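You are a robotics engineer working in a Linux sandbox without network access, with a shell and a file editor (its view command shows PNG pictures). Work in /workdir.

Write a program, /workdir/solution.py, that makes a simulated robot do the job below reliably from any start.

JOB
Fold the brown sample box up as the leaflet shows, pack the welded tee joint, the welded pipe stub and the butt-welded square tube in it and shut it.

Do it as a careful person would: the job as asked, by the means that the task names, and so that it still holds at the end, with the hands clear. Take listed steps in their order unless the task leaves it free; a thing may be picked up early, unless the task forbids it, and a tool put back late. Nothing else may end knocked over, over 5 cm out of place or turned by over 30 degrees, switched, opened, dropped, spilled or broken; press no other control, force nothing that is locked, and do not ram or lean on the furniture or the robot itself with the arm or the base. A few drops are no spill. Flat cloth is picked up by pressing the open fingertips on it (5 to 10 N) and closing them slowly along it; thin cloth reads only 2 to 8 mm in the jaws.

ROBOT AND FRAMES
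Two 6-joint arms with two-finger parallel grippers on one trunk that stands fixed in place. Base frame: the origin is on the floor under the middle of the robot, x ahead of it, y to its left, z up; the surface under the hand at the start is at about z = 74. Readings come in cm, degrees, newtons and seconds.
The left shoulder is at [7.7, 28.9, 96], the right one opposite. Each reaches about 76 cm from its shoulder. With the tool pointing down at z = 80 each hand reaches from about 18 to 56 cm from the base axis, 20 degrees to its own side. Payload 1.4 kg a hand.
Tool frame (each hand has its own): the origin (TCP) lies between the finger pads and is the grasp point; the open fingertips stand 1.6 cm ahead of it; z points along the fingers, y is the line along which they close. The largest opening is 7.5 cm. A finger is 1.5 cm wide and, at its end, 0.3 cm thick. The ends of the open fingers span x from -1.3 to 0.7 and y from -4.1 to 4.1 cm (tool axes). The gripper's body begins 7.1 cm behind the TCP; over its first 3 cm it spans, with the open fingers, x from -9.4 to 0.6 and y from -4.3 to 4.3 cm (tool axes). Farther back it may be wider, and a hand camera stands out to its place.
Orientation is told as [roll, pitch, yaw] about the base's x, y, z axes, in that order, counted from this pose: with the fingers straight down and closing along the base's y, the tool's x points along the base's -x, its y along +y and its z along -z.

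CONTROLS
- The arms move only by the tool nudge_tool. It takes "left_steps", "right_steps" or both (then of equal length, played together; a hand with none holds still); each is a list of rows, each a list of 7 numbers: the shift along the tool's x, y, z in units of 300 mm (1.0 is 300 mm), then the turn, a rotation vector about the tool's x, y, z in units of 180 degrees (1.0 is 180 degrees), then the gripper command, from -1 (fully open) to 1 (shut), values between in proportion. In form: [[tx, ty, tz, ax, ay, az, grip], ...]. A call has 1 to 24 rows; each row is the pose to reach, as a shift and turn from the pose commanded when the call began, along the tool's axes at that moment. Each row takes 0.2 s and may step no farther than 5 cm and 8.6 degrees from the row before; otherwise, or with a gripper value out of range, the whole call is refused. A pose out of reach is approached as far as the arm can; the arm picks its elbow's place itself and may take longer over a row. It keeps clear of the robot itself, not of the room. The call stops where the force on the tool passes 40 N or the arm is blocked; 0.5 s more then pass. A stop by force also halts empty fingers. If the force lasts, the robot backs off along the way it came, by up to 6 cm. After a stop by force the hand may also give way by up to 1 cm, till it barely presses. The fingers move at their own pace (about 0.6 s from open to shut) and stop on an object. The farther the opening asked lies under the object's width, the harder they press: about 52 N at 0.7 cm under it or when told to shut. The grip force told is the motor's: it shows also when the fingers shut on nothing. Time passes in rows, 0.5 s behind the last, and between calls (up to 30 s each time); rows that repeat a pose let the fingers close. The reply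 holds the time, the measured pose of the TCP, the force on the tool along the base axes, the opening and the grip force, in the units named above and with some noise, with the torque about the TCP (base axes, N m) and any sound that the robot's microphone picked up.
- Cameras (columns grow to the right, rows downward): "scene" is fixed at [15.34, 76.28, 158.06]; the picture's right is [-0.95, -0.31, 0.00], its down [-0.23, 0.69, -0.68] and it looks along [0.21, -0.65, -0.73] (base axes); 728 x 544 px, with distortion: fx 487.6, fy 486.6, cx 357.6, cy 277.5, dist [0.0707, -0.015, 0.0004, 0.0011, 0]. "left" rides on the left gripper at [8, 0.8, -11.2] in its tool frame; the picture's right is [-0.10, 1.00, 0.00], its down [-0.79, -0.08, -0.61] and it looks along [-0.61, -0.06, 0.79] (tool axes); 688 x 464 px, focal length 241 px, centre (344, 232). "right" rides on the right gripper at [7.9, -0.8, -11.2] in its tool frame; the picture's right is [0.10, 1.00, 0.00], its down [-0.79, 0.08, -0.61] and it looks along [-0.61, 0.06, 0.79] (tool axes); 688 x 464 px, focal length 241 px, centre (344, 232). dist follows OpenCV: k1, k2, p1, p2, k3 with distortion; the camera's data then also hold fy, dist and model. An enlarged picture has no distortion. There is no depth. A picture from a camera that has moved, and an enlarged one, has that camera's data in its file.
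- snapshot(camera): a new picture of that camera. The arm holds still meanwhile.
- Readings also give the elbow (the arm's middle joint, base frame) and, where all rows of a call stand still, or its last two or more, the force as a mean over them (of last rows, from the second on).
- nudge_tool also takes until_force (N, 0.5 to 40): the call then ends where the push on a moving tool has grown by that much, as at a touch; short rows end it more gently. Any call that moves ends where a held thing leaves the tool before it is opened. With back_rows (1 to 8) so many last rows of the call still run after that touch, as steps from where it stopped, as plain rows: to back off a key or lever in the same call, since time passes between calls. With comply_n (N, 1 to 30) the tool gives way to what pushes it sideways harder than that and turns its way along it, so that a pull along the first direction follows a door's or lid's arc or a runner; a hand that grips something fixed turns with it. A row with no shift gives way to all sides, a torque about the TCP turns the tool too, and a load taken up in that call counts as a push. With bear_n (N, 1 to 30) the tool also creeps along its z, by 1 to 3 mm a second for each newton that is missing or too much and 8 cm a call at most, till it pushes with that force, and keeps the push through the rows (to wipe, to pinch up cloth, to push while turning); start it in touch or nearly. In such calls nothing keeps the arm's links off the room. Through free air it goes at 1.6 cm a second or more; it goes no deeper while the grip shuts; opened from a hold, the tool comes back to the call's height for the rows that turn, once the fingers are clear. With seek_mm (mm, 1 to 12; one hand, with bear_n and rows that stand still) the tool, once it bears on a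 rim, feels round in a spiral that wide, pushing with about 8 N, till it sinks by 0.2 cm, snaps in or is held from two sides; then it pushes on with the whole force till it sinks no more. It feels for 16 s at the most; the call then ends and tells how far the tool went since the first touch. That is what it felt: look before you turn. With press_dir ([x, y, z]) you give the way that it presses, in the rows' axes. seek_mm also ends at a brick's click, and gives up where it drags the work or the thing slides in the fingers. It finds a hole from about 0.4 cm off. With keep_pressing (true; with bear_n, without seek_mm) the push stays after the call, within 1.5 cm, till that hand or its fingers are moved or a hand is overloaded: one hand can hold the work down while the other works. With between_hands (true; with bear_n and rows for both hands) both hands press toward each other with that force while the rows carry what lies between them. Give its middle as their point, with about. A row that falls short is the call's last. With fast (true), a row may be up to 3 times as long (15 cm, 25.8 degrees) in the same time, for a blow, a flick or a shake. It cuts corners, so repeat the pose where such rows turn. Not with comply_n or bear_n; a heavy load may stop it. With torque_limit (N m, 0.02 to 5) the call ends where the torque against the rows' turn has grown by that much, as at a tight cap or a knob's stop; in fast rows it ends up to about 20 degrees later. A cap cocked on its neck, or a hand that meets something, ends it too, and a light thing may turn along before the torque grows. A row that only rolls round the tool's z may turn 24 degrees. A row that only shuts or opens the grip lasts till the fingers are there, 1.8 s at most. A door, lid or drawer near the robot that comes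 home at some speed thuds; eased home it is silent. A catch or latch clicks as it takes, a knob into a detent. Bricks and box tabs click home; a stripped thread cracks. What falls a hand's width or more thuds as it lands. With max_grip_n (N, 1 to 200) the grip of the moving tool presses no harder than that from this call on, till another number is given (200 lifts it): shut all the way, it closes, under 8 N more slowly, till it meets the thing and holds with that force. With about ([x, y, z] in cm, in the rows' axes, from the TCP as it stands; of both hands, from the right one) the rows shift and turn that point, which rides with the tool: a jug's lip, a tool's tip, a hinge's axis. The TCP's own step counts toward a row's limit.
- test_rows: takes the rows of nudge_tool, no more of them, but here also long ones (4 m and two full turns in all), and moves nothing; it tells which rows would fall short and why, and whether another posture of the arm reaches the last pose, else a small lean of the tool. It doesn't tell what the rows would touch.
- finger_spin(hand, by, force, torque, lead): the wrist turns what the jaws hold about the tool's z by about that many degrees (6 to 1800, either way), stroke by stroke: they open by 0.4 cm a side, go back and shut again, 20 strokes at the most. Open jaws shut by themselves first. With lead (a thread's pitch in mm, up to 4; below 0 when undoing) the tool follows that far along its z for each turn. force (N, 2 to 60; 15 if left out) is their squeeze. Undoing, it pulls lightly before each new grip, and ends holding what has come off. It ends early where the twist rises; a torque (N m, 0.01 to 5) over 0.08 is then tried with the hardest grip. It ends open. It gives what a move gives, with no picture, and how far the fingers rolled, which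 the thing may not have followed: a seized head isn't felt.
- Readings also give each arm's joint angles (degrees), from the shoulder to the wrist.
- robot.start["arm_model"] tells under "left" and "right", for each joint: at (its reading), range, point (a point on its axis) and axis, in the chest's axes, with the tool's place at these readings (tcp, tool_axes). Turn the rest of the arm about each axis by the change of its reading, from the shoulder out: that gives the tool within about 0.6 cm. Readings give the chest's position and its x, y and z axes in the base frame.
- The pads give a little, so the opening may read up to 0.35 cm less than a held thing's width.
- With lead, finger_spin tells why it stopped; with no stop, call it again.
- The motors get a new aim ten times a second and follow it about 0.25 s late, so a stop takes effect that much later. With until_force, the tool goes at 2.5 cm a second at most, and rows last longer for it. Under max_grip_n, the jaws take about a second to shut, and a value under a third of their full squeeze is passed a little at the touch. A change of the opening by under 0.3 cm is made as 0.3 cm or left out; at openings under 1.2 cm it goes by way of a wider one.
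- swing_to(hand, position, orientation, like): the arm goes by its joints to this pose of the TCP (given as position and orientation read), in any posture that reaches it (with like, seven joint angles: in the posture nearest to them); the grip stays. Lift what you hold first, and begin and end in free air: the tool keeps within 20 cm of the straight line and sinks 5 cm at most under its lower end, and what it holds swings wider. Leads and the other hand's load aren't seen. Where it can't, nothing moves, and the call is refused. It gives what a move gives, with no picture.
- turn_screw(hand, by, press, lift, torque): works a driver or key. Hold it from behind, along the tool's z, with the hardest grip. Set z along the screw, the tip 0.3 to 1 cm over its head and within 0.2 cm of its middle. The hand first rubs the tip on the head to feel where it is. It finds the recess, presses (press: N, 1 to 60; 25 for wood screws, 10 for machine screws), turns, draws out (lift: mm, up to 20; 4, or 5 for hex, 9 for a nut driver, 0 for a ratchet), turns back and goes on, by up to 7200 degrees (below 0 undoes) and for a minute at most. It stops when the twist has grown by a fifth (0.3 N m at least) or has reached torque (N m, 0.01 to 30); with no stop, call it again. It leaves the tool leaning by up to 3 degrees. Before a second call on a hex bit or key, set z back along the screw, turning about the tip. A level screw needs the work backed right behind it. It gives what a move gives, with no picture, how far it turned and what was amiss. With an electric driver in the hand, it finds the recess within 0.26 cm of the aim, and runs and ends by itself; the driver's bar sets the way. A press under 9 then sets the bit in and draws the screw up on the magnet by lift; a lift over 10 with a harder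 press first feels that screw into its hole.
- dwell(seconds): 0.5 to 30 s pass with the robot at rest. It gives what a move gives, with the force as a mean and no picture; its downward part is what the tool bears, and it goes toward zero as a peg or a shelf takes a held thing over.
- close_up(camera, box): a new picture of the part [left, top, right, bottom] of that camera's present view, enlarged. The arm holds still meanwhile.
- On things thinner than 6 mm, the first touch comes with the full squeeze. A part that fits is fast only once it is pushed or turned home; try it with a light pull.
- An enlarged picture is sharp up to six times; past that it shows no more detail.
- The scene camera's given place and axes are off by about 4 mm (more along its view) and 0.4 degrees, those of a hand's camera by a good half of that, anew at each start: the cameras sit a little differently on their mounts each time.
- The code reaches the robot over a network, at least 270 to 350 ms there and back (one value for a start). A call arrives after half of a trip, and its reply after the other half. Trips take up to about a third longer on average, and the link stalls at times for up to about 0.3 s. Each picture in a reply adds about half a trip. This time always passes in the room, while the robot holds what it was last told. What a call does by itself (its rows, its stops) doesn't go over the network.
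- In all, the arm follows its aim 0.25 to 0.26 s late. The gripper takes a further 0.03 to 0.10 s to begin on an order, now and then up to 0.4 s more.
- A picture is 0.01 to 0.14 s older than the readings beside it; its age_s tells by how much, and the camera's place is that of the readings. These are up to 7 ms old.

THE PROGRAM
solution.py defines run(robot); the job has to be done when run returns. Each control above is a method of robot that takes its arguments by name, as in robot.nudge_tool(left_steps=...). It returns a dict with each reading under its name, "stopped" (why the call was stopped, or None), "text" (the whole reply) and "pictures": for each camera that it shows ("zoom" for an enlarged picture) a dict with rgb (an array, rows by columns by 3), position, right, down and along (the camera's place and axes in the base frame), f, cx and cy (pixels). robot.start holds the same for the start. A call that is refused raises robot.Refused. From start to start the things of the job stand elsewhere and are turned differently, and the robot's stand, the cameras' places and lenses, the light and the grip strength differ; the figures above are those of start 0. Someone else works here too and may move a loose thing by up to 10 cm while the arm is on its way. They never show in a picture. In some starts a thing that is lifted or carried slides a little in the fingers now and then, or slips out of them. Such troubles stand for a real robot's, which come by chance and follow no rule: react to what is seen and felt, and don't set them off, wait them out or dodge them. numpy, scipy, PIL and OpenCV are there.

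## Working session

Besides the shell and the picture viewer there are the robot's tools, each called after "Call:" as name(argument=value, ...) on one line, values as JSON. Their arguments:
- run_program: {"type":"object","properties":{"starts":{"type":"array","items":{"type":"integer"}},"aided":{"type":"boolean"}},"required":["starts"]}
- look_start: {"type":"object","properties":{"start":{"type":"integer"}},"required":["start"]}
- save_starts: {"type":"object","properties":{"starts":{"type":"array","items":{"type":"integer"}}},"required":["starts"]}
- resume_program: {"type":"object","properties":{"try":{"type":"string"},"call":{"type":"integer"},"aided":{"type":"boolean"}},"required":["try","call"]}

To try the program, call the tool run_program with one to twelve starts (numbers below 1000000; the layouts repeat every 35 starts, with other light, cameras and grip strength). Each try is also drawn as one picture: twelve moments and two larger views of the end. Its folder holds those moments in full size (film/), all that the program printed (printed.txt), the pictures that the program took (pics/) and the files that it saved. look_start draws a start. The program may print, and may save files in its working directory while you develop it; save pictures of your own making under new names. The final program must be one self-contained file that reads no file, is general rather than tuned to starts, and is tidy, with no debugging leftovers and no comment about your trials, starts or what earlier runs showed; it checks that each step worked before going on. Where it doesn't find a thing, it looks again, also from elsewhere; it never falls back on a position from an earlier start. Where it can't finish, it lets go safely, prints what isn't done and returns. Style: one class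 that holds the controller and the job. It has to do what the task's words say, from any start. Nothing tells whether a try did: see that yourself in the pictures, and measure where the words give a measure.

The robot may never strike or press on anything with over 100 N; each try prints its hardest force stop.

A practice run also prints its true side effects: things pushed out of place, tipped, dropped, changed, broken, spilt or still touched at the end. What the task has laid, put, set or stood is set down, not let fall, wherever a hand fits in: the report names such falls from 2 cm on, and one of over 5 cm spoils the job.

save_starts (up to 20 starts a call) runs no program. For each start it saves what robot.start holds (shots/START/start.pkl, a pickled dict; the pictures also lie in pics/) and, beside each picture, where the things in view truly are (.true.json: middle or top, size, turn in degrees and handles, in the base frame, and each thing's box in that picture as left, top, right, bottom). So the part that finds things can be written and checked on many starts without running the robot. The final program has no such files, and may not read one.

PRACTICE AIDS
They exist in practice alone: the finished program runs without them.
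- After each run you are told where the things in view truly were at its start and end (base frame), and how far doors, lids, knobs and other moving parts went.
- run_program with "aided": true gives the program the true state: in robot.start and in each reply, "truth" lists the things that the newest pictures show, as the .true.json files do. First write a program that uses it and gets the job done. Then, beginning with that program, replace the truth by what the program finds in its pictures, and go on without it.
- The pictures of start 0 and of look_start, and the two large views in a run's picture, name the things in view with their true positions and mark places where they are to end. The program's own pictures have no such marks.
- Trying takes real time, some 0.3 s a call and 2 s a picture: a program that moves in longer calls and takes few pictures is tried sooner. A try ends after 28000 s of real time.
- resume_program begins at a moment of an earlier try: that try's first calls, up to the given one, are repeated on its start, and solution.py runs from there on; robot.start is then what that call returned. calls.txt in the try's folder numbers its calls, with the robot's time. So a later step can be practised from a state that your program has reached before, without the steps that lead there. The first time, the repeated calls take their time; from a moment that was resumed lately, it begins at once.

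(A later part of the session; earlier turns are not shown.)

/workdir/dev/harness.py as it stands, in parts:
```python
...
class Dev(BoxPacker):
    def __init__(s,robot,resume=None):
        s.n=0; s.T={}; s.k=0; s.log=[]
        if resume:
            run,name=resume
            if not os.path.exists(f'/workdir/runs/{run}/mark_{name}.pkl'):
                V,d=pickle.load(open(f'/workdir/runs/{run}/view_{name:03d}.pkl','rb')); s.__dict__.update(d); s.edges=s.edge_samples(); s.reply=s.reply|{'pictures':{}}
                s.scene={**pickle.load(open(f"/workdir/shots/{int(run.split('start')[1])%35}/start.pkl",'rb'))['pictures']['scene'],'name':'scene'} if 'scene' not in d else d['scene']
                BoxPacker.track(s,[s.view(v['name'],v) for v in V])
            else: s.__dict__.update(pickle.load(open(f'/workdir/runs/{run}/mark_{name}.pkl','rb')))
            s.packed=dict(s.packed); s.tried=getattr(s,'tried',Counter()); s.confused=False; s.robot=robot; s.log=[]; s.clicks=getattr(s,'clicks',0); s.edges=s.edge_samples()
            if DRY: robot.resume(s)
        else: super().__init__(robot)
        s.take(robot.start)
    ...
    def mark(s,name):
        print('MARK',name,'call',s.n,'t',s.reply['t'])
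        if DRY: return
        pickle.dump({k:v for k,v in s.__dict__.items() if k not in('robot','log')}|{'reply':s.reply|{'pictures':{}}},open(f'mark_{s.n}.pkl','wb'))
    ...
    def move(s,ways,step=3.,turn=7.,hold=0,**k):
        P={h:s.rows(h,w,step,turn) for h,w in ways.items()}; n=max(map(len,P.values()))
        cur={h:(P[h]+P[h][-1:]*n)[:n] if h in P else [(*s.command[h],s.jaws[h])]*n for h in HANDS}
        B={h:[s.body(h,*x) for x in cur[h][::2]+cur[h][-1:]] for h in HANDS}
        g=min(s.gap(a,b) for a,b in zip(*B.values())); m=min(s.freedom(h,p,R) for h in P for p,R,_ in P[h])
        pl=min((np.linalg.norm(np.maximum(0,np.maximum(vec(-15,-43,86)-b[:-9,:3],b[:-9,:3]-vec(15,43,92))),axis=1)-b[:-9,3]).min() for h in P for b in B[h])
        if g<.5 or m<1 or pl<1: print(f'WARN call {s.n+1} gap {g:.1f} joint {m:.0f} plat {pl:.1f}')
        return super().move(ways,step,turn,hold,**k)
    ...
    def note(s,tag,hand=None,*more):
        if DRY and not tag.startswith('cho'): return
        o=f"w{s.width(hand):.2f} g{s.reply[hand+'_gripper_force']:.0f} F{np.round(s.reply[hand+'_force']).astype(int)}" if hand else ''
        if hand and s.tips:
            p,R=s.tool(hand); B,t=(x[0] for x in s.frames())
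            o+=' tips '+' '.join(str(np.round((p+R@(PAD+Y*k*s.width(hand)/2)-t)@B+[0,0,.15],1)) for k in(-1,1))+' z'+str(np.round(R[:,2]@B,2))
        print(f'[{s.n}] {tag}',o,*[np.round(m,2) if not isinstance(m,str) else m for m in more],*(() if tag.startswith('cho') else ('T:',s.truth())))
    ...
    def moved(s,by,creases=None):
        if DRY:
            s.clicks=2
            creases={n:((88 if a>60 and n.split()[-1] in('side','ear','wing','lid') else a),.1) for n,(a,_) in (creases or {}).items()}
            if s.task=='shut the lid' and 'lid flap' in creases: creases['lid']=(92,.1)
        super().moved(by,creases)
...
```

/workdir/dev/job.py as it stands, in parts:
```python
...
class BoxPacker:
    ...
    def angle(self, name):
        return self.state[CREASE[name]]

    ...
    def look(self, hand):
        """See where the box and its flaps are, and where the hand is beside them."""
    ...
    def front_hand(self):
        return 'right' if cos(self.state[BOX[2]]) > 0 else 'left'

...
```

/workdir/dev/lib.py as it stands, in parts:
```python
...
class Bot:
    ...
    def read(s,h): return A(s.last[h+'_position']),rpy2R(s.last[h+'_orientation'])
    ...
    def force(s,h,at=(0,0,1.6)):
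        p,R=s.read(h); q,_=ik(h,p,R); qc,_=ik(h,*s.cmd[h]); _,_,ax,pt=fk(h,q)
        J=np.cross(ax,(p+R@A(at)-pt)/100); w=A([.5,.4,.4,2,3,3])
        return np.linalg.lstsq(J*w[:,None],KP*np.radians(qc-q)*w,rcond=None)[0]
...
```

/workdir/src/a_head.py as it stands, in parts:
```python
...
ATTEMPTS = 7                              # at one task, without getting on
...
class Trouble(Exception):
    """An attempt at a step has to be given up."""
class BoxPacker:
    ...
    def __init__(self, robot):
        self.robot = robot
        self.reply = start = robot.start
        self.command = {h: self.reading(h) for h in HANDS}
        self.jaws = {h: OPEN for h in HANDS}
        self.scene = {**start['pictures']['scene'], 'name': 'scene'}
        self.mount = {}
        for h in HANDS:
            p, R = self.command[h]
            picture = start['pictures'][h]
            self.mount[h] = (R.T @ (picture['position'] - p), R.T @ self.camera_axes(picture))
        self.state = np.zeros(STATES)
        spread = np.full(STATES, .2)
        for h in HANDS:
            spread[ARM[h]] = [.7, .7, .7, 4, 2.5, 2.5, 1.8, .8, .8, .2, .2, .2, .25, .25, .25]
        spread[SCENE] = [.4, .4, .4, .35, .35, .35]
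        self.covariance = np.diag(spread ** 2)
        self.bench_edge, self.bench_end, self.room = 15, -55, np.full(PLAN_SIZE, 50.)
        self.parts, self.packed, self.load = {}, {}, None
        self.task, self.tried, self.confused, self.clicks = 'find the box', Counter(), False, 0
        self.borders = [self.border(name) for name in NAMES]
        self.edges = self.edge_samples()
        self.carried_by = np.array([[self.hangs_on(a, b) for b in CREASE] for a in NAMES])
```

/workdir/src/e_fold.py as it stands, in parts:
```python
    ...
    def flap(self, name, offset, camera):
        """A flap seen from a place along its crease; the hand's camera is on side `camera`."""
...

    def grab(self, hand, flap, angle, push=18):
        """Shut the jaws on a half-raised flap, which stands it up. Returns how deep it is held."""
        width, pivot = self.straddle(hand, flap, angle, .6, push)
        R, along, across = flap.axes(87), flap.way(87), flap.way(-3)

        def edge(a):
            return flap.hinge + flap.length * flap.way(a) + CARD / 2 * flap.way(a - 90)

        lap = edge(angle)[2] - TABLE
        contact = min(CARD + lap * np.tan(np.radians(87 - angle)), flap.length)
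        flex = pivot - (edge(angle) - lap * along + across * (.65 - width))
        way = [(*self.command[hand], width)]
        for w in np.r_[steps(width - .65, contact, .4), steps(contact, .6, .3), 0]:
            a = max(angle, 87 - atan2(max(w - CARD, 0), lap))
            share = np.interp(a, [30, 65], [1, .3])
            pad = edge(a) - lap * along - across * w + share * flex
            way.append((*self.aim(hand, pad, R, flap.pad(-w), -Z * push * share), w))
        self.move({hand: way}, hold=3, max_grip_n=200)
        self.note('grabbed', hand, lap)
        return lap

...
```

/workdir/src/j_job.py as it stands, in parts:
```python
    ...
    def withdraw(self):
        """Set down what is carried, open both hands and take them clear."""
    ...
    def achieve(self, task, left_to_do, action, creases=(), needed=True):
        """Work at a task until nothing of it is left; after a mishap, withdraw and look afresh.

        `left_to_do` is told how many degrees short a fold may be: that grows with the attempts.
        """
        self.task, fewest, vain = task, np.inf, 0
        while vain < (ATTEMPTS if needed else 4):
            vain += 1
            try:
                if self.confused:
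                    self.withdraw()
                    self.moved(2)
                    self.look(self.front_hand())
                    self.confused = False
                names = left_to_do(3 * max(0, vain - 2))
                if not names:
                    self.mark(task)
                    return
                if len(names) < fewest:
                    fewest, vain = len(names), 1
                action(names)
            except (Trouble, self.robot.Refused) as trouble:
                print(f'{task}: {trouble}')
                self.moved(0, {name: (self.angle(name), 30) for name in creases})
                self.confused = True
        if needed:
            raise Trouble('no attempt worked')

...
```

```bash
cd /workdir; grep -h "grabbed" runs/10[67]_*/printed.txt | cut -c1-60 | awk '{$1="";print}' | sort -t']' -k2 | tr '\n' ';' | cut -c1-4000; sed -n 60,76p src/b_arm.py
```

```text
 grabbed w0.30 g57 F[1 1 8] 0.94 T:; grabbed w0.23 g52 F[1 0 7] 0.98 T:; grabbed w0.60 g13 F[2 2 2] 0.98 T:; grabbed w0.24 g20 F[-1 1 2] 0.99 T:; grabbed w0.32 g55 F[2 0 7] 1.02 T:; grabbed w0.24 g18 F[-1 -1 2] 1.06 T:; grabbed w0.26 g21 F[-2 0 5] 1.07 T:; grabbed w0.25 g20 F[-1 0 3] 1.08 T:; grabbed w0.37 g10 F[2 2 5] 1.08 T:; grabbed w0.27 g14 F[4 0 5] 1.09 T:; grabbed w4.77 g0 F[ 4 -2 1] 1.1 T:; grabbed w0.22 g54 F[1 0 6] 1.11 T:; grabbed w0.25 g22 F[-1 1 4] 1.12 T:; grabbed w0.00 g40 F[0 1 0] 1.12 T: ~LS=12 RS=86 |46.5,; grabbed w0.44 g11 F[2 2 4] 1.13 T:; grabbed w0.38 g12 F[2 0 4] 1.15 T:; grabbed w0.45 g8 F[2 1 5] 1.2 T:; grabbed w0.18 g54 F[1 0 4] 1.21 T:; grabbed w0.46 g15 F[3 1 4] 1.22 T:; grabbed w0.26 g20 F[-1 0 5] 1.23 T:; grabbed w0.65 g13 F[2 2 4] 1.23 T:; grabbed w0.25 g18 F[0 0 3] 1.24 T:; grabbed w0.24 g14 F[2 1 5] 1.25 T:; grabbed w0.33 g56 F[2 0 8] 1.25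 T:; grabbed w5.12 g0 F[2 0 0] 1.27 T:; grabbed w0.24 g19 F[ 3 -1 6] 1.3 T:; grabbed w0.26 g16 F[3 0 7] 1.31 T:; grabbed w0.39 g11 F[-2 0 4] 1.35 T:; grabbed w0.25 g18 F[3 1 4] 1.36 T:; grabbed w0.30 g15 F[-3 -1 4] 1.37 T:; grabbed w0.40 g16 F[0 2 7] 1.37 T:; grabbed w0.20 g55 F[0 1 3] 1.44 T:; grabbed w0.21 g52 F[-2 0 3] 1.47 T:; grabbed w0.20 g53 F[0 1 2] 1.48 T:; grabbed w0.65 g27 F[4 0 7] 1.49 T:; grabbed w0.26 g18 F[3 0 6] 1.53 T:; grabbed w0.28 g15 F[2 0 5] 1.54 T:; grabbed w2.99 g0 F[0 1 3] 1.58 T:; grabbed w0.60 g7 F[-2 1 2] 1.61 T:; grabbed w3.02 g2 F[-1 -1 2] 1.62 T:; grabbed w0.42 g7 F[-1 1 2] 1.65 T:; grabbed w0.71 g7 F[-1 0 1] 1.65 T: ~LS=18 RS=83 |48.; grabbed w0.32 g13 F[ 2 -2 7] 1.81 T:; grabbed w3.36 g4 F[-4 0 4] 1.81 T:; grabbed w0.32 g10 F[-1 -1 1] 1.87 T:; grabbed w0.40 g6 F[-3 1 2] 2.03 T:; grabbed w4.94 g0 F[1 0 1] 2.06 T:;
    def width(self, hand):
        return self.reply[f'{hand}_gripper_width']

    def aim(self, hand, point, R, at=TIP, push=None):
        """The command that puts the tool's point `at` on `point`, pushing with force `push`."""
        errors = self.state[ARM[hand]]
        q, spare = self.joints_for(hand, point - R @ at - errors[6:9], R)
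        if spare < -2:
            raise Trouble(f'the {hand} hand cannot reach {point.round()}')
        if push is not None:
            _, _, axes, places = self.pose_for(hand, q)
            torques = np.cross(axes, (point - errors[6:9] - places) / 100) @ push
            lead = np.degrees(torques / JOINT_STIFFNESS)
            offset = np.linalg.norm(self.pose_for(hand, q + lead)[0] - self.pose_for(hand, q)[0])
            q = q + lead * min(1, 9.2 / max(offset, 1))
        return self.in_range(hand, q - errors[:6])
```

```bash
cd /workdir; nproc; for r in runs/10[67]_*; do echo $r $(stat -c %y $r/pics/000_scene.png | cut -c12-19) $(stat -c %y $r/printed.txt | cut -c12-19) $(wc -l < $r/calls.txt); done; ls -d runs/* | sed 's/_start.*//' | sort | uniq -c | sort -k1 -n | tail -5; sed -n 25,95p src/f_plan.py
```

```text
2
runs/106_start107 00:00:00 02:41:16 573
runs/106_start113 00:00:00 02:42:07 590
runs/106_start121 00:00:00 02:56:16 761
runs/106_start126 00:00:00 02:37:30 490
runs/107_start108 00:00:00 03:50:01 548
runs/107_start115 00:00:00 03:55:33 677
runs/107_start129 00:00:00 03:49:28 567
runs/107_start134 00:00:00 03:52:15 573
      4 runs/099
      4 runs/101
      4 runs/106
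      4 runs/107
      6 runs/091
            return np.array([self.clearance(self.displaced(places, rim)).min(1), self.footing(places)])

        needed = np.minimum(room(here[None]) - .2, 1.5)
        free = [(room(here + (places - here) * t) >= needed).all(0) for t in (.25, .5, .75, 1)]
        return places[np.all(free, 0)]

    def cost(self, option):
        """What speaks against a way of doing a step; one that had to be repeated counts as worse."""
        return option.cost + 1.5 * self.tried[getattr(option, 'key', None)]

    def rate(self, option, places):
        """Score of a way of doing a step, for each place of the box."""
        points, axes = (np.array(part) for part in zip(*option.poses))
        ease = self.ease(option.hand, *self.displaced(places, points, axes), getattr(option, 'parts', None)).min(1)
        return np.interp(ease, [-200, 8, 16], [-200, 8, 9]) - self.cost(option)

    def bodies(self, option, place):
        """The arm's balls at the poses of each stage in which the two hands work side by side."""
        def body(point, axes):
            point, axes = self.displaced(place[None], point[None], axes[None])
            command = self.aim(option.hand, point[0, 0], axes[0, 0], PAD)
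            return self.body(option.hand, *command, getattr(option, 'width', 3))

        return [np.vstack([body(*pose) for pose in stage]) for stage in option.stages]

    def best(self, places, costs, role, helper=None):
        """The best (score, place, way, way of the other hand); the two arms have to keep apart."""
        ways, aids = list(role()), list(helper()) if helper else []
        scores = np.array([self.rate(way, places) for way in ways])
        aid_scores = np.array([self.rate(aid, places) for aid in aids] or [np.full(len(places), 9)])
        bounds = np.minimum(scores, aid_scores.max(0)) - costs
        order = np.dstack(np.unravel_index(np.argsort(-bounds, axis=None), bounds.shape))[0]
        i, k = order[0]
        best = (bounds[i, k] - 100 * bool(aids), places[k], ways[i],
                aids[aid_scores[:, k].argmax()] if aids else None)
        for i, k in order[:120 if aids else 0]:
            if bounds[i, k] <= best[0] or scores[i, k] < 0:
                break
            working = self.bodies(ways[i], places[k])
            for j in np.argsort(-aid_scores[:, k]):
                score = min(scores[i, k], aid_scores[j, k])
                if score - costs[k] <= best[0] or score < 0:
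                    break
                gap = min(map(self.gap, working, self.bodies(aids[j], places[k])))
                score = min(score, 2.5 * gap) - costs[k]
                if score > best[0]:
                    best = (score, places[k], ways[i], aids[j])
        return best

    def choose(self, role, helper=None):
        """The best of the ways that `role` and `helper` list; the box is slid to where they go well."""
        for _ in range(3):
            here = self.state[BOX]
            places = np.vstack([here, self.free_places()])
            effort = np.linalg.norm((places - here) * [1, 1, .3], axis=1)
            costs = 3 * (effort > 0) + .15 * effort + 8 * np.maximum(.6 - self.footing(places), 0)
            score, place, *_ = self.best(places, costs, role, helper)
            self.note('choose', None, score, place)
            if np.array_equal(place, here):
                break
            self.slide_box(place)
        score, _, way, aid = self.best(self.state[BOX][None], [0], role, helper)
        self.note('chose', None, way.hand, str(way.tag), str(aid and aid.tag), score)
        if score + self.cost(way) < -1:
            raise Trouble('the box cannot be brought within reach')
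        self.tried.update([way.key] if hasattr(way, 'key') else [])
        for hand in HANDS if helper else [OTHER[way.hand]]:
            self.park(hand)
        return (way, aid) if helper else way

    def ways_to_hold(self, hand, v, leans):
```

```bash
cd /workdir; python3 - <<'EOF'
p='src/j_job.py'; s=open(p).read()
old=s[s.index("        `left_to_do` is told how many"):s.index("        if needed:\n            raise Trouble('no attempt")]
new='''        `left_to_do` is told how many degrees short a fold may be: that grows with the attempts,
        of which one that ends in a mishap counts half.
        """
        self.task, fewest, attempts = task, np.inf, 0
        while attempts < (ATTEMPTS if needed else 4):
            try:
                if self.confused:
                    self.withdraw()
                    self.moved(2)
                    self.look(self.front_hand())
                    self.confused = False
                names = left_to_do(3 * max(0, attempts - 1))
                if not names:
                    self.mark(task)
                    return
                if len(names) < fewest:
                    fewest, attempts = len(names), 0
                action(names)
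                attempts += 1
            except (Trouble, self.robot.Refused) as trouble:
                print(f'{task}: {trouble}')
                self.moved(0, {name: (self.angle(name), 30) for name in creases})
                self.confused = True
                attempts += .5
'''
s=s.replace(old,new); open(p,'w').write(s)

p='src/e_fold.py'; s=open(p).read()
old='''    def grab(self, hand, flap, angle, push=18):
        """Shut the jaws on a half-raised flap, which stands it up. Returns how deep it is held."""
        width, pivot'''
new='''    def grab(self, hand, flap, angle):
        """Shut the jaws on a half-raised flap, which stands it up. Returns how deep it is held.

        The hand bears down less on a flap at which it has been stopped by force."""
        push = max(13, 18 - 2.5 * self.jams[flap.name])
        width, pivot'''
assert old in s; s=s.replace(old,new)
old='''        self.move({hand: way}, hold=3, max_grip_n=200)
        self.note('grabbed\''''
new='''        if self.move({hand: way}, hold=3, max_grip_n=200):
            self.jams[flap.name] += 1
        self.note('grabbed\''''
assert old in s; s=s.replace(old,new); open(p,'w').write(s)

p='src/a_head.py'; s=open(p).read()
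old="""        self.task, self.tried, self.confused, self.clicks = 'find the box', Counter(), False, 0
"""
new="""        self.task, self.confused, self.clicks = 'find the box', False, 0
        self.tried, self.jams = Counter(), Counter()
"""
assert old in s; s=s.replace(old,new); open(p,'w').write(s)
EOF
sed -i 's/s.confused=False; s.robot=robot;/s.confused=False; s.jams=Counter(); s.robot=robot;/' dev/harness.py
cat dev/strip.py; cat dev/dryall.py | head -50; python3 dev/strip.py; time python3 dev/dryall.py 7 9 11 14 2>&1 | tail -40 | cut -c1-170
```

```text
"""src/*.py -> final.py (no notes, marks, tags)"""
import glob,re,ast,sys
s=''.join(open(f).read() for f in sorted(glob.glob('/workdir/src/*.py')))
def end_of(s,i,stops):
    d=0
    while True:
        c=s[i]
        if c in '\'"': i=s.index(c,i+1)
        elif d==0 and c in stops: return i
        elif c in '([{': d+=1
        elif c in ')]}': d-=1
        i+=1
while m:=re.search(r'self\.(note|mark)\(',s):
    s=s[:m.start()]+'@@'+s[end_of(s,m.end(),')')+1:]
s=re.sub(r'self\.tips = \w+','@@',s)
s=s.replace('; @@','')
s=re.sub(r'^ *@@\n','',s,flags=re.M)
while m:=re.search(r',\s*tag=',s):
    s=s[:m.start()]+s[end_of(s,m.end(),',)'):]
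s=re.sub(r'\n\n\n+(    [^ ])',r'\n\n\1',s).rstrip()+'\n\n\ndef run(robot):\n    BoxPacker(robot).run()\n'
assert '@@' not in s and ';' not in re.sub(r'""".*?"""|#[^\n]*','',s,flags=re.S)
tree=ast.parse(s)
# unused names
names=[n.id for n in ast.walk(tree) if isinstance(n,ast.Name) and isinstance(n.ctx,ast.Load)]+[n.attr for n in ast.walk(tree) if isinstance(n,ast.Attribute) and isinstance(n.ctx,ast.Load)]
for n in ast.walk(tree):
    if isinstance(n,ast.FunctionDef):
        if n.name not in names and n.name not in('run','__init__'): print('unused def',n.name)
        loads={x.id for x in ast.walk(n) if isinstance(x,ast.Name) and isinstance(x.ctx,ast.Load)}
        for x in ast.walk(n):
            if isinstance(x,ast.Name) and isinstance(x.ctx,ast.Store) and x.id not in loads and x.id!='_': print('unused var',n.name,x.id)
            if isinstance(x,ast.arg) and x.arg not in loads and x.arg not in('self','_'): print('unused arg',n.name,x.arg)
for n in tree.body:
    if isinstance(n,ast.Assign):
        for x in ast.walk(n.targets[0]):
            if isinstance(x,ast.Name) and x.id not in names: print('unused const',x.id)
    if isinstance(n,(ast.Import,ast.ImportFrom)):
        for a in n.names:
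            if (a.asname or a.name) not in names: print('unused import',a.name)
for n in ast.walk(tree):
    if isinstance(n,ast.Attribute) and isinstance(n.ctx,ast.Store) and n.attr not in names: print('unused attr',n.attr)
print('lines',s.count('\n'),'over 120:',[i+1 for i,l in enumerate(s.split('\n')) if len(l)>120])
open('/workdir/final.py','w').write(s)
"""dry run of the whole job on several layouts: compact report"""
import os,sys,io,contextlib,re,traceback; os.environ['DRY']='1'; os.environ['OMP_NUM_THREADS']='1'; os.environ['OPENBLAS_NUM_THREADS']='1'; sys.path.insert(0,'/workdir/dev')
import harness
from multiprocessing import Pool
os.makedirs('/tmp/dry',exist_ok=True); os.chdir('/tmp/dry')
def one(n):
    o=io.StringIO()
    with contextlib.redirect_stdout(o):
        try: b=harness.Dev(harness.Mock(n)); b.go()
        except Exception: print('CRASH',traceback.format_exc()[-300:].replace('\n',' '))
    t=o.getvalue(); open(f'{n}.txt','w').write(t); L=t.split('\n')
    sc=[float(l.split()[-1]) for l in L if '] chose' in l]
    warn=[l[10:] for l in L if l.startswith('WARN')]
    other=sorted({l[:70] for l in L if l and not l.startswith(('[','MARK','WARN'))})
    return f"{n}: calls {b.n} slides {t.count('] choose')-t.count('] chose')} low {[round(s,1) for s in sc if s<3]} warns {len(warn)} {warn[:2]} {other}"
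if __name__=='__main__':
    for r in Pool(2).imap(one,list(map(int,sys.argv[1:])) or range(35)): print(r,flush=True)
lines 2004 over 120: []
7: calls 493 slides 2 low [] warns 2 ['34 gap 42.3 joint 19 plat 0.6', '36 gap 43.7 joint 8 plat 0.6'] []
9: calls 487 slides 2 low [] warns 2 ['349 gap 0.4 joint 13 plat 27.9', '351 gap 0.3 joint 16 plat 28.1'] []
11: calls 533 slides 4 low [] warns 0 [] []
14: calls 500 slides 4 low [] warns 0 [] []
real	0m38.834s
user	1m10.648s
sys	0m2.771s
```

```bash
cd /workdir; grep -n "note\b\|mark(\|\.tag\|tips\b\|open(\|pickle" final.py | head; python3 -m pyflakes final.py 2>&1 | head -3; python3 - <<'EOF'
import ast,importlib.util
s=open('final.py').read(); t=ast.parse(s)
spec=importlib.util.spec_from_file_location('f','final.py'); m=importlib.util.module_from_spec(spec); spec.loader.exec_module(m)
used={n.attr for n in ast.walk(t) if isinstance(n,ast.Attribute) and isinstance(n.value,ast.Name) and n.value.id=='self' and isinstance(n.ctx,ast.Load)}
stored={n.attr for n in ast.walk(t) if isinstance(n,ast.Attribute) and isinstance(n.value,ast.Name) and n.value.id=='self' and isinstance(n.ctx,ast.Store)}
print('missing',used-stored-set(dir(m.BoxPacker)))
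EOF
rm -rf src_old18; cp -r src src_old18; cp final.py solution.py
```

```text
20:TIP = np.array([0, 0, 1.6])               # fingertips in the tool frame
287:        """Room (degrees; a cm counts four) that the arm has with its fingertips at these poses."""
781:    def find_fingertips(self, view):
782:        """Correct the hand camera's mount by where the fingertips show in its picture."""
805:            tips = np.tile(p + R @ vec(.5, side * self.width(hand) / 2, 1.6), (2, 1))
806:            slopes = self.slopes(cam, self.frames(), np.zeros((2, 6)), tips, np.eye(2))
1147:        """Bear down with the fingertips at `spot` (u, v, height over the base), and stay there."""
1189:        """Place of the fingertips and tool axes for a pinch."""
1316:        """Pinches on a raised side; as long as both lie flat, fingertips pressed on the base."""
1901:            self.find_fingertips(view)
python3.13: No module named pyflakes
missing set()
```

Call:
run_program(starts=[112,114,116,119])

```text
start 112: the program ran to its end; ended at 1363 s after 529 calls; force stops 0; side effects: none; picture: runs/108_start112/film.png
truly, at the start (base frame, cm): brown sample box middle [41.3, 24.6, 74.1], turned -12.0 degrees; welded tee joint middle [40.1, -5.0, 75.3], turned 147.0 degrees; brown sample box inside top [41.4, 24.8, 74.3], turned -12.0 degrees; welded pipe stub middle [46.6, -19.1, 75.3], turned 73.0 degrees; butt-welded square tube middle [55.8, 0.1, 75.2], turned -148.0 degrees; brown sample box left side middle [28.8, 27.3, 74.1], turned to 0.0 degrees (shut 90.0, open 0.0); brown sample box inner wall middle [37.7, 7.7, 74.1], turned to -0.0 degrees (shut 90.0, open 0.0); brown sample box left front ear middle [26.5, 16.3, 74.1], turned to -0.0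 degrees (shut 90.0, open 0.0); brown sample box front wall middle [39.0, 13.5, 74.1], turned to -0.0 degrees (shut 90.0, open 0.0); brown sample box wall top middle [38.3, 10.6, 74.1], turned to -0.0 degrees (shut 90.0, open 0.0); brown sample box left back ear middle [31.2, 38.3, 74.1], turned to 0.0 degrees (shut 90.0, open 0.0); brown sample box back wall middle [43.7, 35.7, 74.1], turned to -0.0 degrees (shut 90.0, open 0.0); brown sample box right side middle [53.9, 21.9, 74.1], turned to 0.0 degrees (shut 90.0, open 0.0); brown sample box right front ear middle [51.5, 10.9, 74.1], turned to -0.0 degrees (shut 90.0, open 0.0); brown sample box left lid wing middle [34.6, 49.1, 74.1], turned to 0.0 degrees (shut 90.0, open 0.0); brown sample box right back ear middle [56.2, 32.9, 74.1], turned to 0.0 degrees (shut 90.0, open 0.0)
truly, at the end (base frame, cm): brown sample box middle [38.2, 12.3, 74.1], turned -15.0 degrees; brown sample box inside top [38.3, 12.5, 74.3], turned -15.0 degrees; brown sample box wall top middle [36.0, 4.3, 79.5], turned to 88.8 degrees (shut 90.0, open 0.0)
truly, parts that move: brown sample box left side turns from 90 (shut) to 0 (open) degrees: 0 at the start, 0 to 143.5 on the way, 89.6 at the end; brown sample box inner wall turns from 90 (shut) to 0 (open) degrees: -0 at the start, -0.1 to 111.6 on the way, 90.4 at the end; brown sample box left front ear turns from 90 (shut) to 0 (open) degrees: -0 at the start, -16.4 to 151.2 on the way, 89.6 at the end; brown sample box front wall turns from 90 (shut) to 0 (open) degrees: -0 at the start, -0.1 to 90.6 on the way, 89.5 at the end; brown sample box wall top turns from 90 (shut) to 0 (open) degrees: -0 at the start, -0.1 to 96.7 on the way, 88.8 at the end; brown sample box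 left back ear turns from 90 (shut) to 0 (open) degrees: 0 at the start, -16.6 to 155.9 on the way, 92.2 at the end; brown sample box back wall turns from 90 (shut) to 0 (open) degrees: -0 at the start, -0.3 to 90.5 on the way, 87.6 at the end; brown sample box right side turns from 90 (shut) to 0 (open) degrees: 0 at the start, 0 to 143 on the way, 89.5 at the end

start 114: the program ran to its end; ended at 2739 s after 1410 calls; force stops 0; side effects: none; picture: runs/108_start114/film.png
truly, at the start (base frame, cm): brown sample box middle [35.6, 9.2, 74.1], turned -14.0 degrees; welded tee joint middle [23.0, -17.2, 75.3], turned 88.0 degrees; brown sample box inside top [35.7, 9.4, 74.3], turned -14.0 degrees; welded pipe stub middle [39.8, -23.7, 75.3], turned 111.0 degrees; butt-welded square tube middle [56.2, -15.7, 75.2], turned 33.0 degrees; brown sample box left front ear middle [20.6, 1.3, 74.1], turned to -0.0 degrees (shut 90.0, open 0.0); brown sample box left side middle [23.2, 12.2, 74.1], turned to 0.0 degrees (shut 90.0, open 0.0); brown sample box front wall middle [33.0, -1.8, 74.1], turned to -0.0 degrees (shut 90.0, open 0.0); brown sample box wall top middle [32.3, -4.7, 74.1], turned to -0.0 degrees (shut 90.0, open 0.0); brown sample box inner wall middle [31.6, -7.6, 74.1], turned to -0.0 degrees (shut 90.0, open 0.0); brown sample box left back ear middle [25.8, 23.1, 74.1], turned to 0.0 degrees (shut 90.0, open 0.0); brown sample box back wall middle [38.3, 20.2, 74.1], turned to -0.0 degrees (shut 90.0, open 0.0); brown sample box right front ear middle [45.4, -4.7, 74.1], turned to -0.0 degrees (shut 90.0, open 0.0); brown sample box right side middle [48.1, 6.2, 74.1], turned to 0.0 degrees (shut 90.0, open 0.0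); brown sample box right back ear middle [50.7, 17.2, 74.1], turned to 0.0 degrees (shut 90.0, open 0.0); brown sample box left lid wing middle [29.5, 33.8, 74.1], turned to 0.0 degrees (shut 90.0, open 0.0)
truly, at the end (base frame, cm): brown sample box middle [37.8, 12.7, 74.1], turned -15.0 degrees; welded tee joint middle [23.0, -17.2, 75.3], turned 88.0 degrees; brown sample box inside top [37.9, 12.9, 74.3], turned -15.0 degrees; welded pipe stub middle [37.9, 12.8, 75.6], turned -105.0 degrees; butt-welded square tube middle [43.4, 11.2, 75.5], turned 75.0 degrees; brown sample box left lid wing middle [33.2, 32.9, 84.2], turned to 94.0 degrees (shut 90.0, open 0.0); brown sample box wall top middle [35.7, 4.6, 79.5], turned to 79.9 degrees (shut 90.0, open 0.0)
truly, parts that move: brown sample box left front ear turns from 90 (shut) to 0 (open) degrees: -0 at the start, -23.1 to 151.6 on the way, 89.6 at the end; brown sample box left side turns from 90 (shut) to 0 (open) degrees: 0 at the start, 0 to 146 on the way, 88.7 at the end; brown sample box front wall turns from 90 (shut) to 0 (open) degrees: -0 at the start, -0.1 to 90.5 on the way, 89.5 at the end; brown sample box wall top turns from 90 (shut) to 0 (open) degrees: -0 at the start, -0 to 97.3 on the way, 79.9 at the end; brown sample box inner wall turns from 90 (shut) to 0 (open) degrees: -0 at the start, -0.6 to 109.1 on the way, 99.2 at the end; brown sample box left back ear turns from 90 (shut) to 0 (open) degrees: 0 at the start, -23.4 to 156 on the way, 92.3 at the end; brown sample box back wall turns from 90 (shut) to 0 (open) degrees: -0 at the start, -0.4 to 84.4 on the way, 37.4 at the end; brown sample box right front ear turns from 90 (shut) to 0 (open) degrees: -0 at the start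, -13.5 to 151.5 on the way, 89.6 at the end
move the samples aside: the tee joint is out of reach
move the samples aside: the tee joint is not seen
move the samples aside: the tee joint is not seen
move the samples aside: the tee joint is not seen
move the samples aside: the tee joint is not seen
move the samples aside: the tee joint is out of reach
move the samples aside: the tee joint is not seen
move the samples aside: the tee joint is not seen
fold up the lid wings: the right lid wing was missed
pack the samples: the tee joint is not seen
pack the samples: the tee joint is not seen
pack the samples: the tee joint is not seen
pack the samples: the tee joint is not seen
pack the samples: the tee joint is not seen
pack the samples: the tee joint is not seen
pack the samples: the tee joint is not seen
pack the samples: the tee joint is not seen
pack the samples: the tee joint is not seen
pack the samples: the tee joint is not seen
pack the samples: the tee joint is out of reach
pack the samples: the tee joint is out of reach
pack the samples: the tee joint is out of reach
pack the samples: the tee joint is not seen
pack the samples: the tee joint is out of reach
pack the samples: the tee joint is not seen
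pack the samples: the tee joint is not seen
pack the samples: the tee joint is out of reach
pack the samples: the tee joint is out of reach
pack the samples: the tee joint is not seen
pack the samples: the tee joint is not seen
pack the samples: the tee joint is not seen
pack the samples: the tee joint is out of reach
pack the samples: the tee joint is not seen
Not done, from this step on: pack the samples (no attempt worked)

start 116: the program ran to its end; ended at 1876 s after 853 calls; force stops 0; side effects: none; picture: runs/108_start116/film.png
truly, at the start (base frame, cm): brown sample box middle [30.2, 24.7, 74.1], turned -26.0 degrees; welded tee joint middle [23.7, -9.2, 75.3], turned 70.0 degrees; brown sample box inside top [30.3, 24.9, 74.3], turned -26.0 degrees; welded pipe stub middle [37.1, -10.4, 75.3], turned -17.0 degrees; butt-welded square tube middle [55.5, -5.4, 75.2], turned 164.0 degrees; brown sample box back wall middle [35.2, 34.9, 74.1], turned to -0.0 degrees (shut 90.0, open 0.0); brown sample box front wall middle [25.2, 14.6, 74.1], turned to -0.0 degrees (shut 90.0, open 0.0); brown sample box right side middle [41.7, 19.0, 74.1], turned to 0.0 degrees (shut 90.0, open 0.0); brown sample box left side middle [18.7, 30.4, 74.1], turned to 0.0 degrees (shut 90.0, open 0.0); brown sample box inner wall middle [22.6, 9.2, 74.1], turned to -0.0 degrees (shut 90.0, open 0.0); brown sample box wall top middle [23.9, 11.9, 74.1], turned to -0.0 degrees (shut 90.0, open 0.0); brown sample box right back ear middle [46.7, 29.1, 74.1], turned to 0.0 degrees (shut 90.0, open 0.0); brown sample box right front ear middle [36.7, 9.0, 74.1], turned to -0.0 degrees (shut 90.0, open 0.0); brown sample box left back ear middle [23.7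, 40.5, 74.1], turned to 0.0 degrees (shut 90.0, open 0.0); brown sample box left front ear middle [13.8, 20.3, 74.1], turned to -0.0 degrees (shut 90.0, open 0.0); brown sample box lid middle [40.0, 44.6, 74.1], turned to 0.0 degrees (shut 90.0, open 0.0)
truly, at the end (base frame, cm): brown sample box middle [34.5, -3.5, 74.1], turned -14.0 degrees; welded tee joint middle [29.6, -0.8, 75.6], turned 77.0 degrees; brown sample box inside top [34.6, -3.4, 74.3], turned -14.0 degrees; welded pipe stub middle [34.2, -5.0, 75.6], turned -44.0 degrees; butt-welded square tube middle [39.4, -4.4, 75.5], turned -109.0 degrees; brown sample box wall top middle [32.5, -11.6, 79.5], turned to 84.1 degrees (shut 90.0, open 0.0); brown sample box front wall middle [32.4, -12.0, 76.8], turned to 89.5 degrees (shut 90.0, open 0.0); brown sample box inner wall middle [32.6, -11.3, 76.9], turned to 95.1 degrees (shut 90.0, open 0.0); brown sample box left front ear middle [25.5, -9.9, 76.9], turned to 89.9 degrees (shut 90.0, open 0.0); brown sample box right front ear middle [39.6, -13.4, 76.9], turned to 89.6 degrees (shut 90.0, open 0.0); brown sample box left side middle [24.6, -1.1, 76.8], turned to 88.8 degrees (shut 90.0, open 0.0); brown sample box right side middle [44.4, -6.0, 76.8], turned to 88.9 degrees (shut 90.0, open 0.0)
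truly, parts that move: brown sample box back wall turns from 90 (shut) to 0 (open) degrees: -0 at the start, -1 to 85.5 on the way, 35.3 at the end; brown sample box front wall turns from 90 (shut) to 0 (open) degrees: -0 at the start, -0.1 to 91.2 on the way, 89.5 at the end; brown sample box right side turns from 90 (shut) to 0 (open) degrees: 0 at the start, 0 to 142.7 on the way, 88.9 at the end; brown sample box left side turns from 90 (shut) to 0 (open) degrees: 0 at the start, 0 to 137.7 on the way, 88.8 at the end; brown sample box inner wall turns from 90 (shut) to 0 (open) degrees: -0 at the start, -1 to 112.1 on the way, 95.1 at the end; brown sample box wall top turns from 90 (shut) to 0 (open) degrees: -0 at the start, -0 to 90.6 on the way, 84.1 at the end; brown sample box right back ear turns from 90 (shut) to 0 (open) degrees: 0 at the start, -14.1 to 155 on the way, 89.2 at the end; brown sample box right front ear turns from 90 (shut) to 0 (open) degrees: -0 at the start, -13.9 to 150.6 on the way, 89.6 at the end
pack the samples: the pipe stub is not where it was
pack the samples: the pipe stub is not seen
pack the samples: the pipe stub is not seen
pack the samples: the pipe stub is not seen
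pack the samples: the pipe stub is not seen
pack the samples: the pipe stub is not seen
pack the samples: the pipe stub is not seen
pack the samples: the pipe stub is not seen
Not done, from this step on: pack the samples (no attempt worked)

start 119: the program ran to its end; ended at 1527 s after 597 calls; force stops 1, the hardest at 40 N; side effects: none; picture: runs/108_start119/film.png
truly, at the start (base frame, cm): brown sample box middle [49.4, 20.5, 74.1], turned 2.0 degrees; welded tee joint middle [31.2, -8.2, 75.3], turned 126.0 degrees; brown sample box inside top [49.4, 20.7, 74.3], turned 2.0 degrees; welded pipe stub middle [42.7, -20.9, 75.3], turned 171.0 degrees; butt-welded square tube middle [51.3, -7.0, 75.2], turned 165.0 degrees; brown sample box left side middle [36.6, 19.9, 74.1], turned to 0.0 degrees (shut 90.0, open 0.0); brown sample box left front ear middle [37.1, 8.7, 74.1], turned to -0.0 degrees (shut 90.0, open 0.0); brown sample box inner wall middle [50.1, 3.2, 74.1], turned to -0.0 degrees (shut 90.0, open 0.0); brown sample box left back ear middle [36.1, 31.2, 74.1], turned to 0.0 degrees (shut 90.0, open 0.0); brown sample box wall top middle [50.0, 6.2, 74.1], turned to -0.0 degrees (shut 90.0, open 0.0); brown sample box front wall middle [49.9, 9.2, 74.1], turned to -0.0 degrees (shut 90.0, open 0.0); brown sample box back wall middle [48.9, 31.8, 74.1], turned to -0.0 degrees (shut 90.0, open 0.0); brown sample box left lid wing middle [36.7, 42.4, 74.1], turned to 0.0 degrees (shut 90.0, open 0.0); brown sample box lid middle [48.4, 42.6, 74.1], turned to 0.0 degrees (shut 90.0, open 0.0); brown sample box right front ear middle [62.7, 9.8, 74.1], turned to -0.0 degrees (shut 90.0, open 0.0); brown sample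 box right side middle [62.2, 21.0, 74.1], turned to 0.0 degrees (shut 90.0, open 0.0)
truly, at the end (base frame, cm): brown sample box middle [37.0, 10.1, 74.1], turned -8.0 degrees; brown sample box wall top middle [35.8, 1.8, 79.4], turned to 92.6 degrees (shut 90.0, open 0.0); brown sample box front wall middle [35.8, 1.5, 76.8], turned to 89.5 degrees (shut 90.0, open 0.0)
truly, parts that move: brown sample box left side turns from 90 (shut) to 0 (open) degrees: 0 at the start, 0 to 136.9 on the way, 89.5 at the end; brown sample box left front ear turns from 90 (shut) to 0 (open) degrees: -0 at the start, -5.3 to 152 on the way, 89.6 at the end; brown sample box inner wall turns from 90 (shut) to 0 (open) degrees: -0 at the start, -0.9 to 111.9 on the way, 86.7 at the end; brown sample box left back ear turns from 90 (shut) to 0 (open) degrees: 0 at the start, -5.3 to 155.7 on the way, 92 at the end; brown sample box wall top turns from 90 (shut) to 0 (open) degrees: -0 at the start, -0 to 97.1 on the way, 92.6 at the end; brown sample box front wall turns from 90 (shut) to 0 (open) degrees: -0 at the start, -0.1 to 90.5 on the way, 89.5 at the end; brown sample box back wall turns from 90 (shut) to 0 (open) degrees: -0 at the start, -1.6 to 90.5 on the way, 90.5 at the end; brown sample box left lid wing turns from 90 (shut) to 0 (open) degrees: 0 at the start, 0 to 148 on the way, 88.4 at the end
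fold the sides up: the left side was missed
pack the samples: the square tube was missed
```

```bash
cd /workdir
python3 - <<'EOF'
import glob
for run in ('108_start114','108_start116'):
    calls=[(int(l.split()[0]),l.split()[-1]) for l in open(f'runs/{run}/calls.txt') if l.split()[0].isdigit() and l.split()[-1] in('snapshot','close_up')]
    pics=[p.split('/')[-1][:-4] for p in sorted(glob.glob(f'runs/{run}/pics/*.png'),key=lambda p:int(p.split('/')[-1].split('_')[0]))][3:]
    print(run,len(calls),len(pics))
    z=list(zip(calls,pics))
    print(' '.join(f'{c}:{p}' for (c,k),p in (z[:30] if '114' in run else z[85:135])))
EOF
sed -n 76,135p src/b_arm.py; sed -n 1,24p src/f_plan.py
```

```text
108_start114 566 566
4:006_scene 5:007_left 6:008_right 7:009_zoom 9:012_right 11:014_right 13:017_right 15:019_right 17:022_right 19:024_right 21:027_right 23:029_right 27:034_zoom 28:035_right 29:036_zoom 31:039_right 33:042_right 35:044_right 37:047_right 39:049_right 41:052_right 43:054_right 45:057_right 47:059_right 49:062_right 51:064_right 53:067_right 57:072_zoom 58:073_right 59:074_zoom
108_start116 270 270
363:411_zoom 364:412_left 372:420_zoom 373:421_left 376:425_zoom 377:426_left 384:433_zoom 385:434_left 388:437_zoom 389:438_left 397:446_zoom 398:447_left 406:456_zoom 407:457_left 418:468_zoom 419:469_left 427:478_zoom 428:479_left 430:481_zoom 431:482_left 439:490_zoom 440:491_left 451:503_zoom 452:504_left 458:510_zoom 459:511_right 464:516_zoom 465:517_left 474:527_zoom 475:528_left 480:533_zoom 481:534_right 486:539_zoom 487:540_left 497:551_zoom 498:552_left 501:555_right 507:561_zoom 508:562_right 515:569_right 519:573_right 525:579_zoom 526:580_right 527:581_scene 534:588_right 537:591_right 544:598_zoom 545:599_right 546:600_scene 553:607_right

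    def in_range(self, hand, q):
        """The command for these joint angles, as far as the joints go."""
        return self.pose_for(hand, np.clip(q, *JOINT_RANGE.T))[:2]

    def shifted(self, hand, shift):
        """The command that comes nearest to moving the hand by `shift` from where it is."""
        p, R = self.reading(hand)
        return self.in_range(hand, self.joints_for(hand, p + shift, R)[0])

    def ease(self, hand, points, R, parts):
        """Room (degrees; a cm counts four) that the arm has with its fingertips at these poses."""
        errors = self.state[ARM[hand]]
        p = points - R @ PAD
        q, spare = self.joints_for(hand, p - errors[6:9], R)
        q = q - errors[:6]
        joints = np.minimum(q - JOINT_RANGE[:, 0], JOINT_RANGE[:, 1] - q).min(-1)
        balls = p[..., None, :] + HULL[:, :3] @ np.swapaxes(R, -1, -2)
        pressing = points[..., 2:] < TABLE + 1
        room = self.clearance(balls, parts, berth=3 * pressing) - HULL[:, 3]
        bench = balls[..., 2:, 2] - HULL[2:, 3] - TABLE
        footing = np.where(pressing, balls[..., :2, 0] - self.bench_edge - 1.5, 9)
        return np.min([joints, 8 * spare, 4 * room.min(-1), 4 * bench.min(-1), 6 * footing.min(-1)], 0)

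    @staticmethod
    def beside(part, points):
        """Distance of points from a sample, seen from above."""
        local = (points[..., :2] - part.centre) @ rot(Z, part.yaw)[:2, :2]
        return np.linalg.norm(np.maximum(abs(local) - SAMPLES[part.kind][0][-1, :2], 0), axis=-1)

    def clearance(self, points, parts=None, berth=0):
        """Distance from the robot's own platform, the wall, what stands on the bench and loose samples."""
        x, y, z = np.moveaxis(points, -1, 0)
        platform = np.hypot(np.maximum(x - 15, 0), np.maximum(abs(z - 89) - 3, 0)) - berth
        standing = map_coordinates(self.room, [x - PLAN_CORNER[0], y - PLAN_CORNER[1]], order=1, mode='nearest')
        lying = [np.maximum(self.beside(part, points) - .5, z - TABLE - 2)
                 for part in (self.parts.values() if parts is None else parts)]
        return np.min([platform, y - self.bench_end, standing + .2 * (z - TABLE), *lying], 0)

    def body(self, hand, p, R, width):
        """Balls (x, y, z, radius) that cover the hand, then the arm."""
        balls = [(x, side * (width / 2 + (1.6 - z) * .12), z, r) for side in (-1, 1)
                 for z, xs, r in ((1., (-.3,), .5), (-.2, (-1.2, 0), .6),
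                                  (-1.6, (-2.3, -1.2, -.1), .75), (-3.1, (-3.4, -1.8, -.2), .9),
                                  (-4.7, (-4.7, -2.5, -.3), 1.05),
                                  (-6.3, (-8.3, -6.3, -4.3, -2.3, -.3), 1.2)) for x in xs]
        balls += [(x, y, -8.6, 1.5) for x in (-8, -4.4, -.8) for y in (-3, 0, 3)]
        balls += [(-4.4, 0, z, 3.3) for z in (-11, -14, -17)] + [(-8.8, 0, -11, 2)]
        balls += [(x, 0, -12, .9) for x in (0, 2, 4, 6)] + [(8.6, 0, -12, 2.4)]
        balls = np.array(balls)
        p, R, axes, (_, shoulder, elbow, knuckle, wrist, _) = self.truly(hand, p, R)
        balls[:, :3] = balls[:, :3] @ R.T + p
        out = SIGN[hand] * axes[4]
        ahead = rot(axes[1], atan2(6, 24.5)) @ unit(knuckle - elbow)
        arm = [(*(wrist + 6 * out), 4.4), (*(.6 * knuckle + .4 * wrist + 4.5 * out), 4.)]
        arm += [(*(knuckle - back * ahead), 4.2) for back in (0, 6, 12, 18, 24.5)]
        arm += [(*(shoulder + (elbow - shoulder) * t), 4.5) for t in (1, .8, .55, .3)]
        return np.vstack([balls, arm])

    @staticmethod
    # ------------------------------------------------------------------ choosing how and where

    def displaced(self, places, points, axes=None):
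        """Points (and tool axes) that ride with the box, if it stood at each of `places`."""
        x, y, yaw = self.state[BOX]
        turns = Rotation.from_euler('z', places[:, 2:] - yaw, degrees=True).as_matrix()
        points = (points - vec(x, y, 0)) @ np.swapaxes(turns, 1, 2) + places[:, None] * [1, 1, 0]
        return points if axes is None else (points, turns[:, None] @ axes)

    def footing(self, places):
        """How much nearer to the bench's edge the box could be; the samples' weight needs more room."""
        laden = self.packed or self.angle('back wall') > 28
        card = self.displaced(places, self.rim())[..., 0].mean(1)
        return np.minimum(card - 4, places[:, 0] - (6.5 if laden else 1.5)) - self.bench_edge

    def free_places(self):
        """Places (x, y, yaw) to which the box can be slid without meeting anything."""
        here = self.state[BOX]
        places = np.stack(np.meshgrid(np.arange(30, 51, 1.5), np.arange(-2, 29, 3),
                                      np.arange(-28, 36, 7)), -1).reshape(-1, 3)
        places[:, 2] = here[2] + wrap(places[:, 2] - here[2], 180)
        rim = self.rim()

        def room(places):
```

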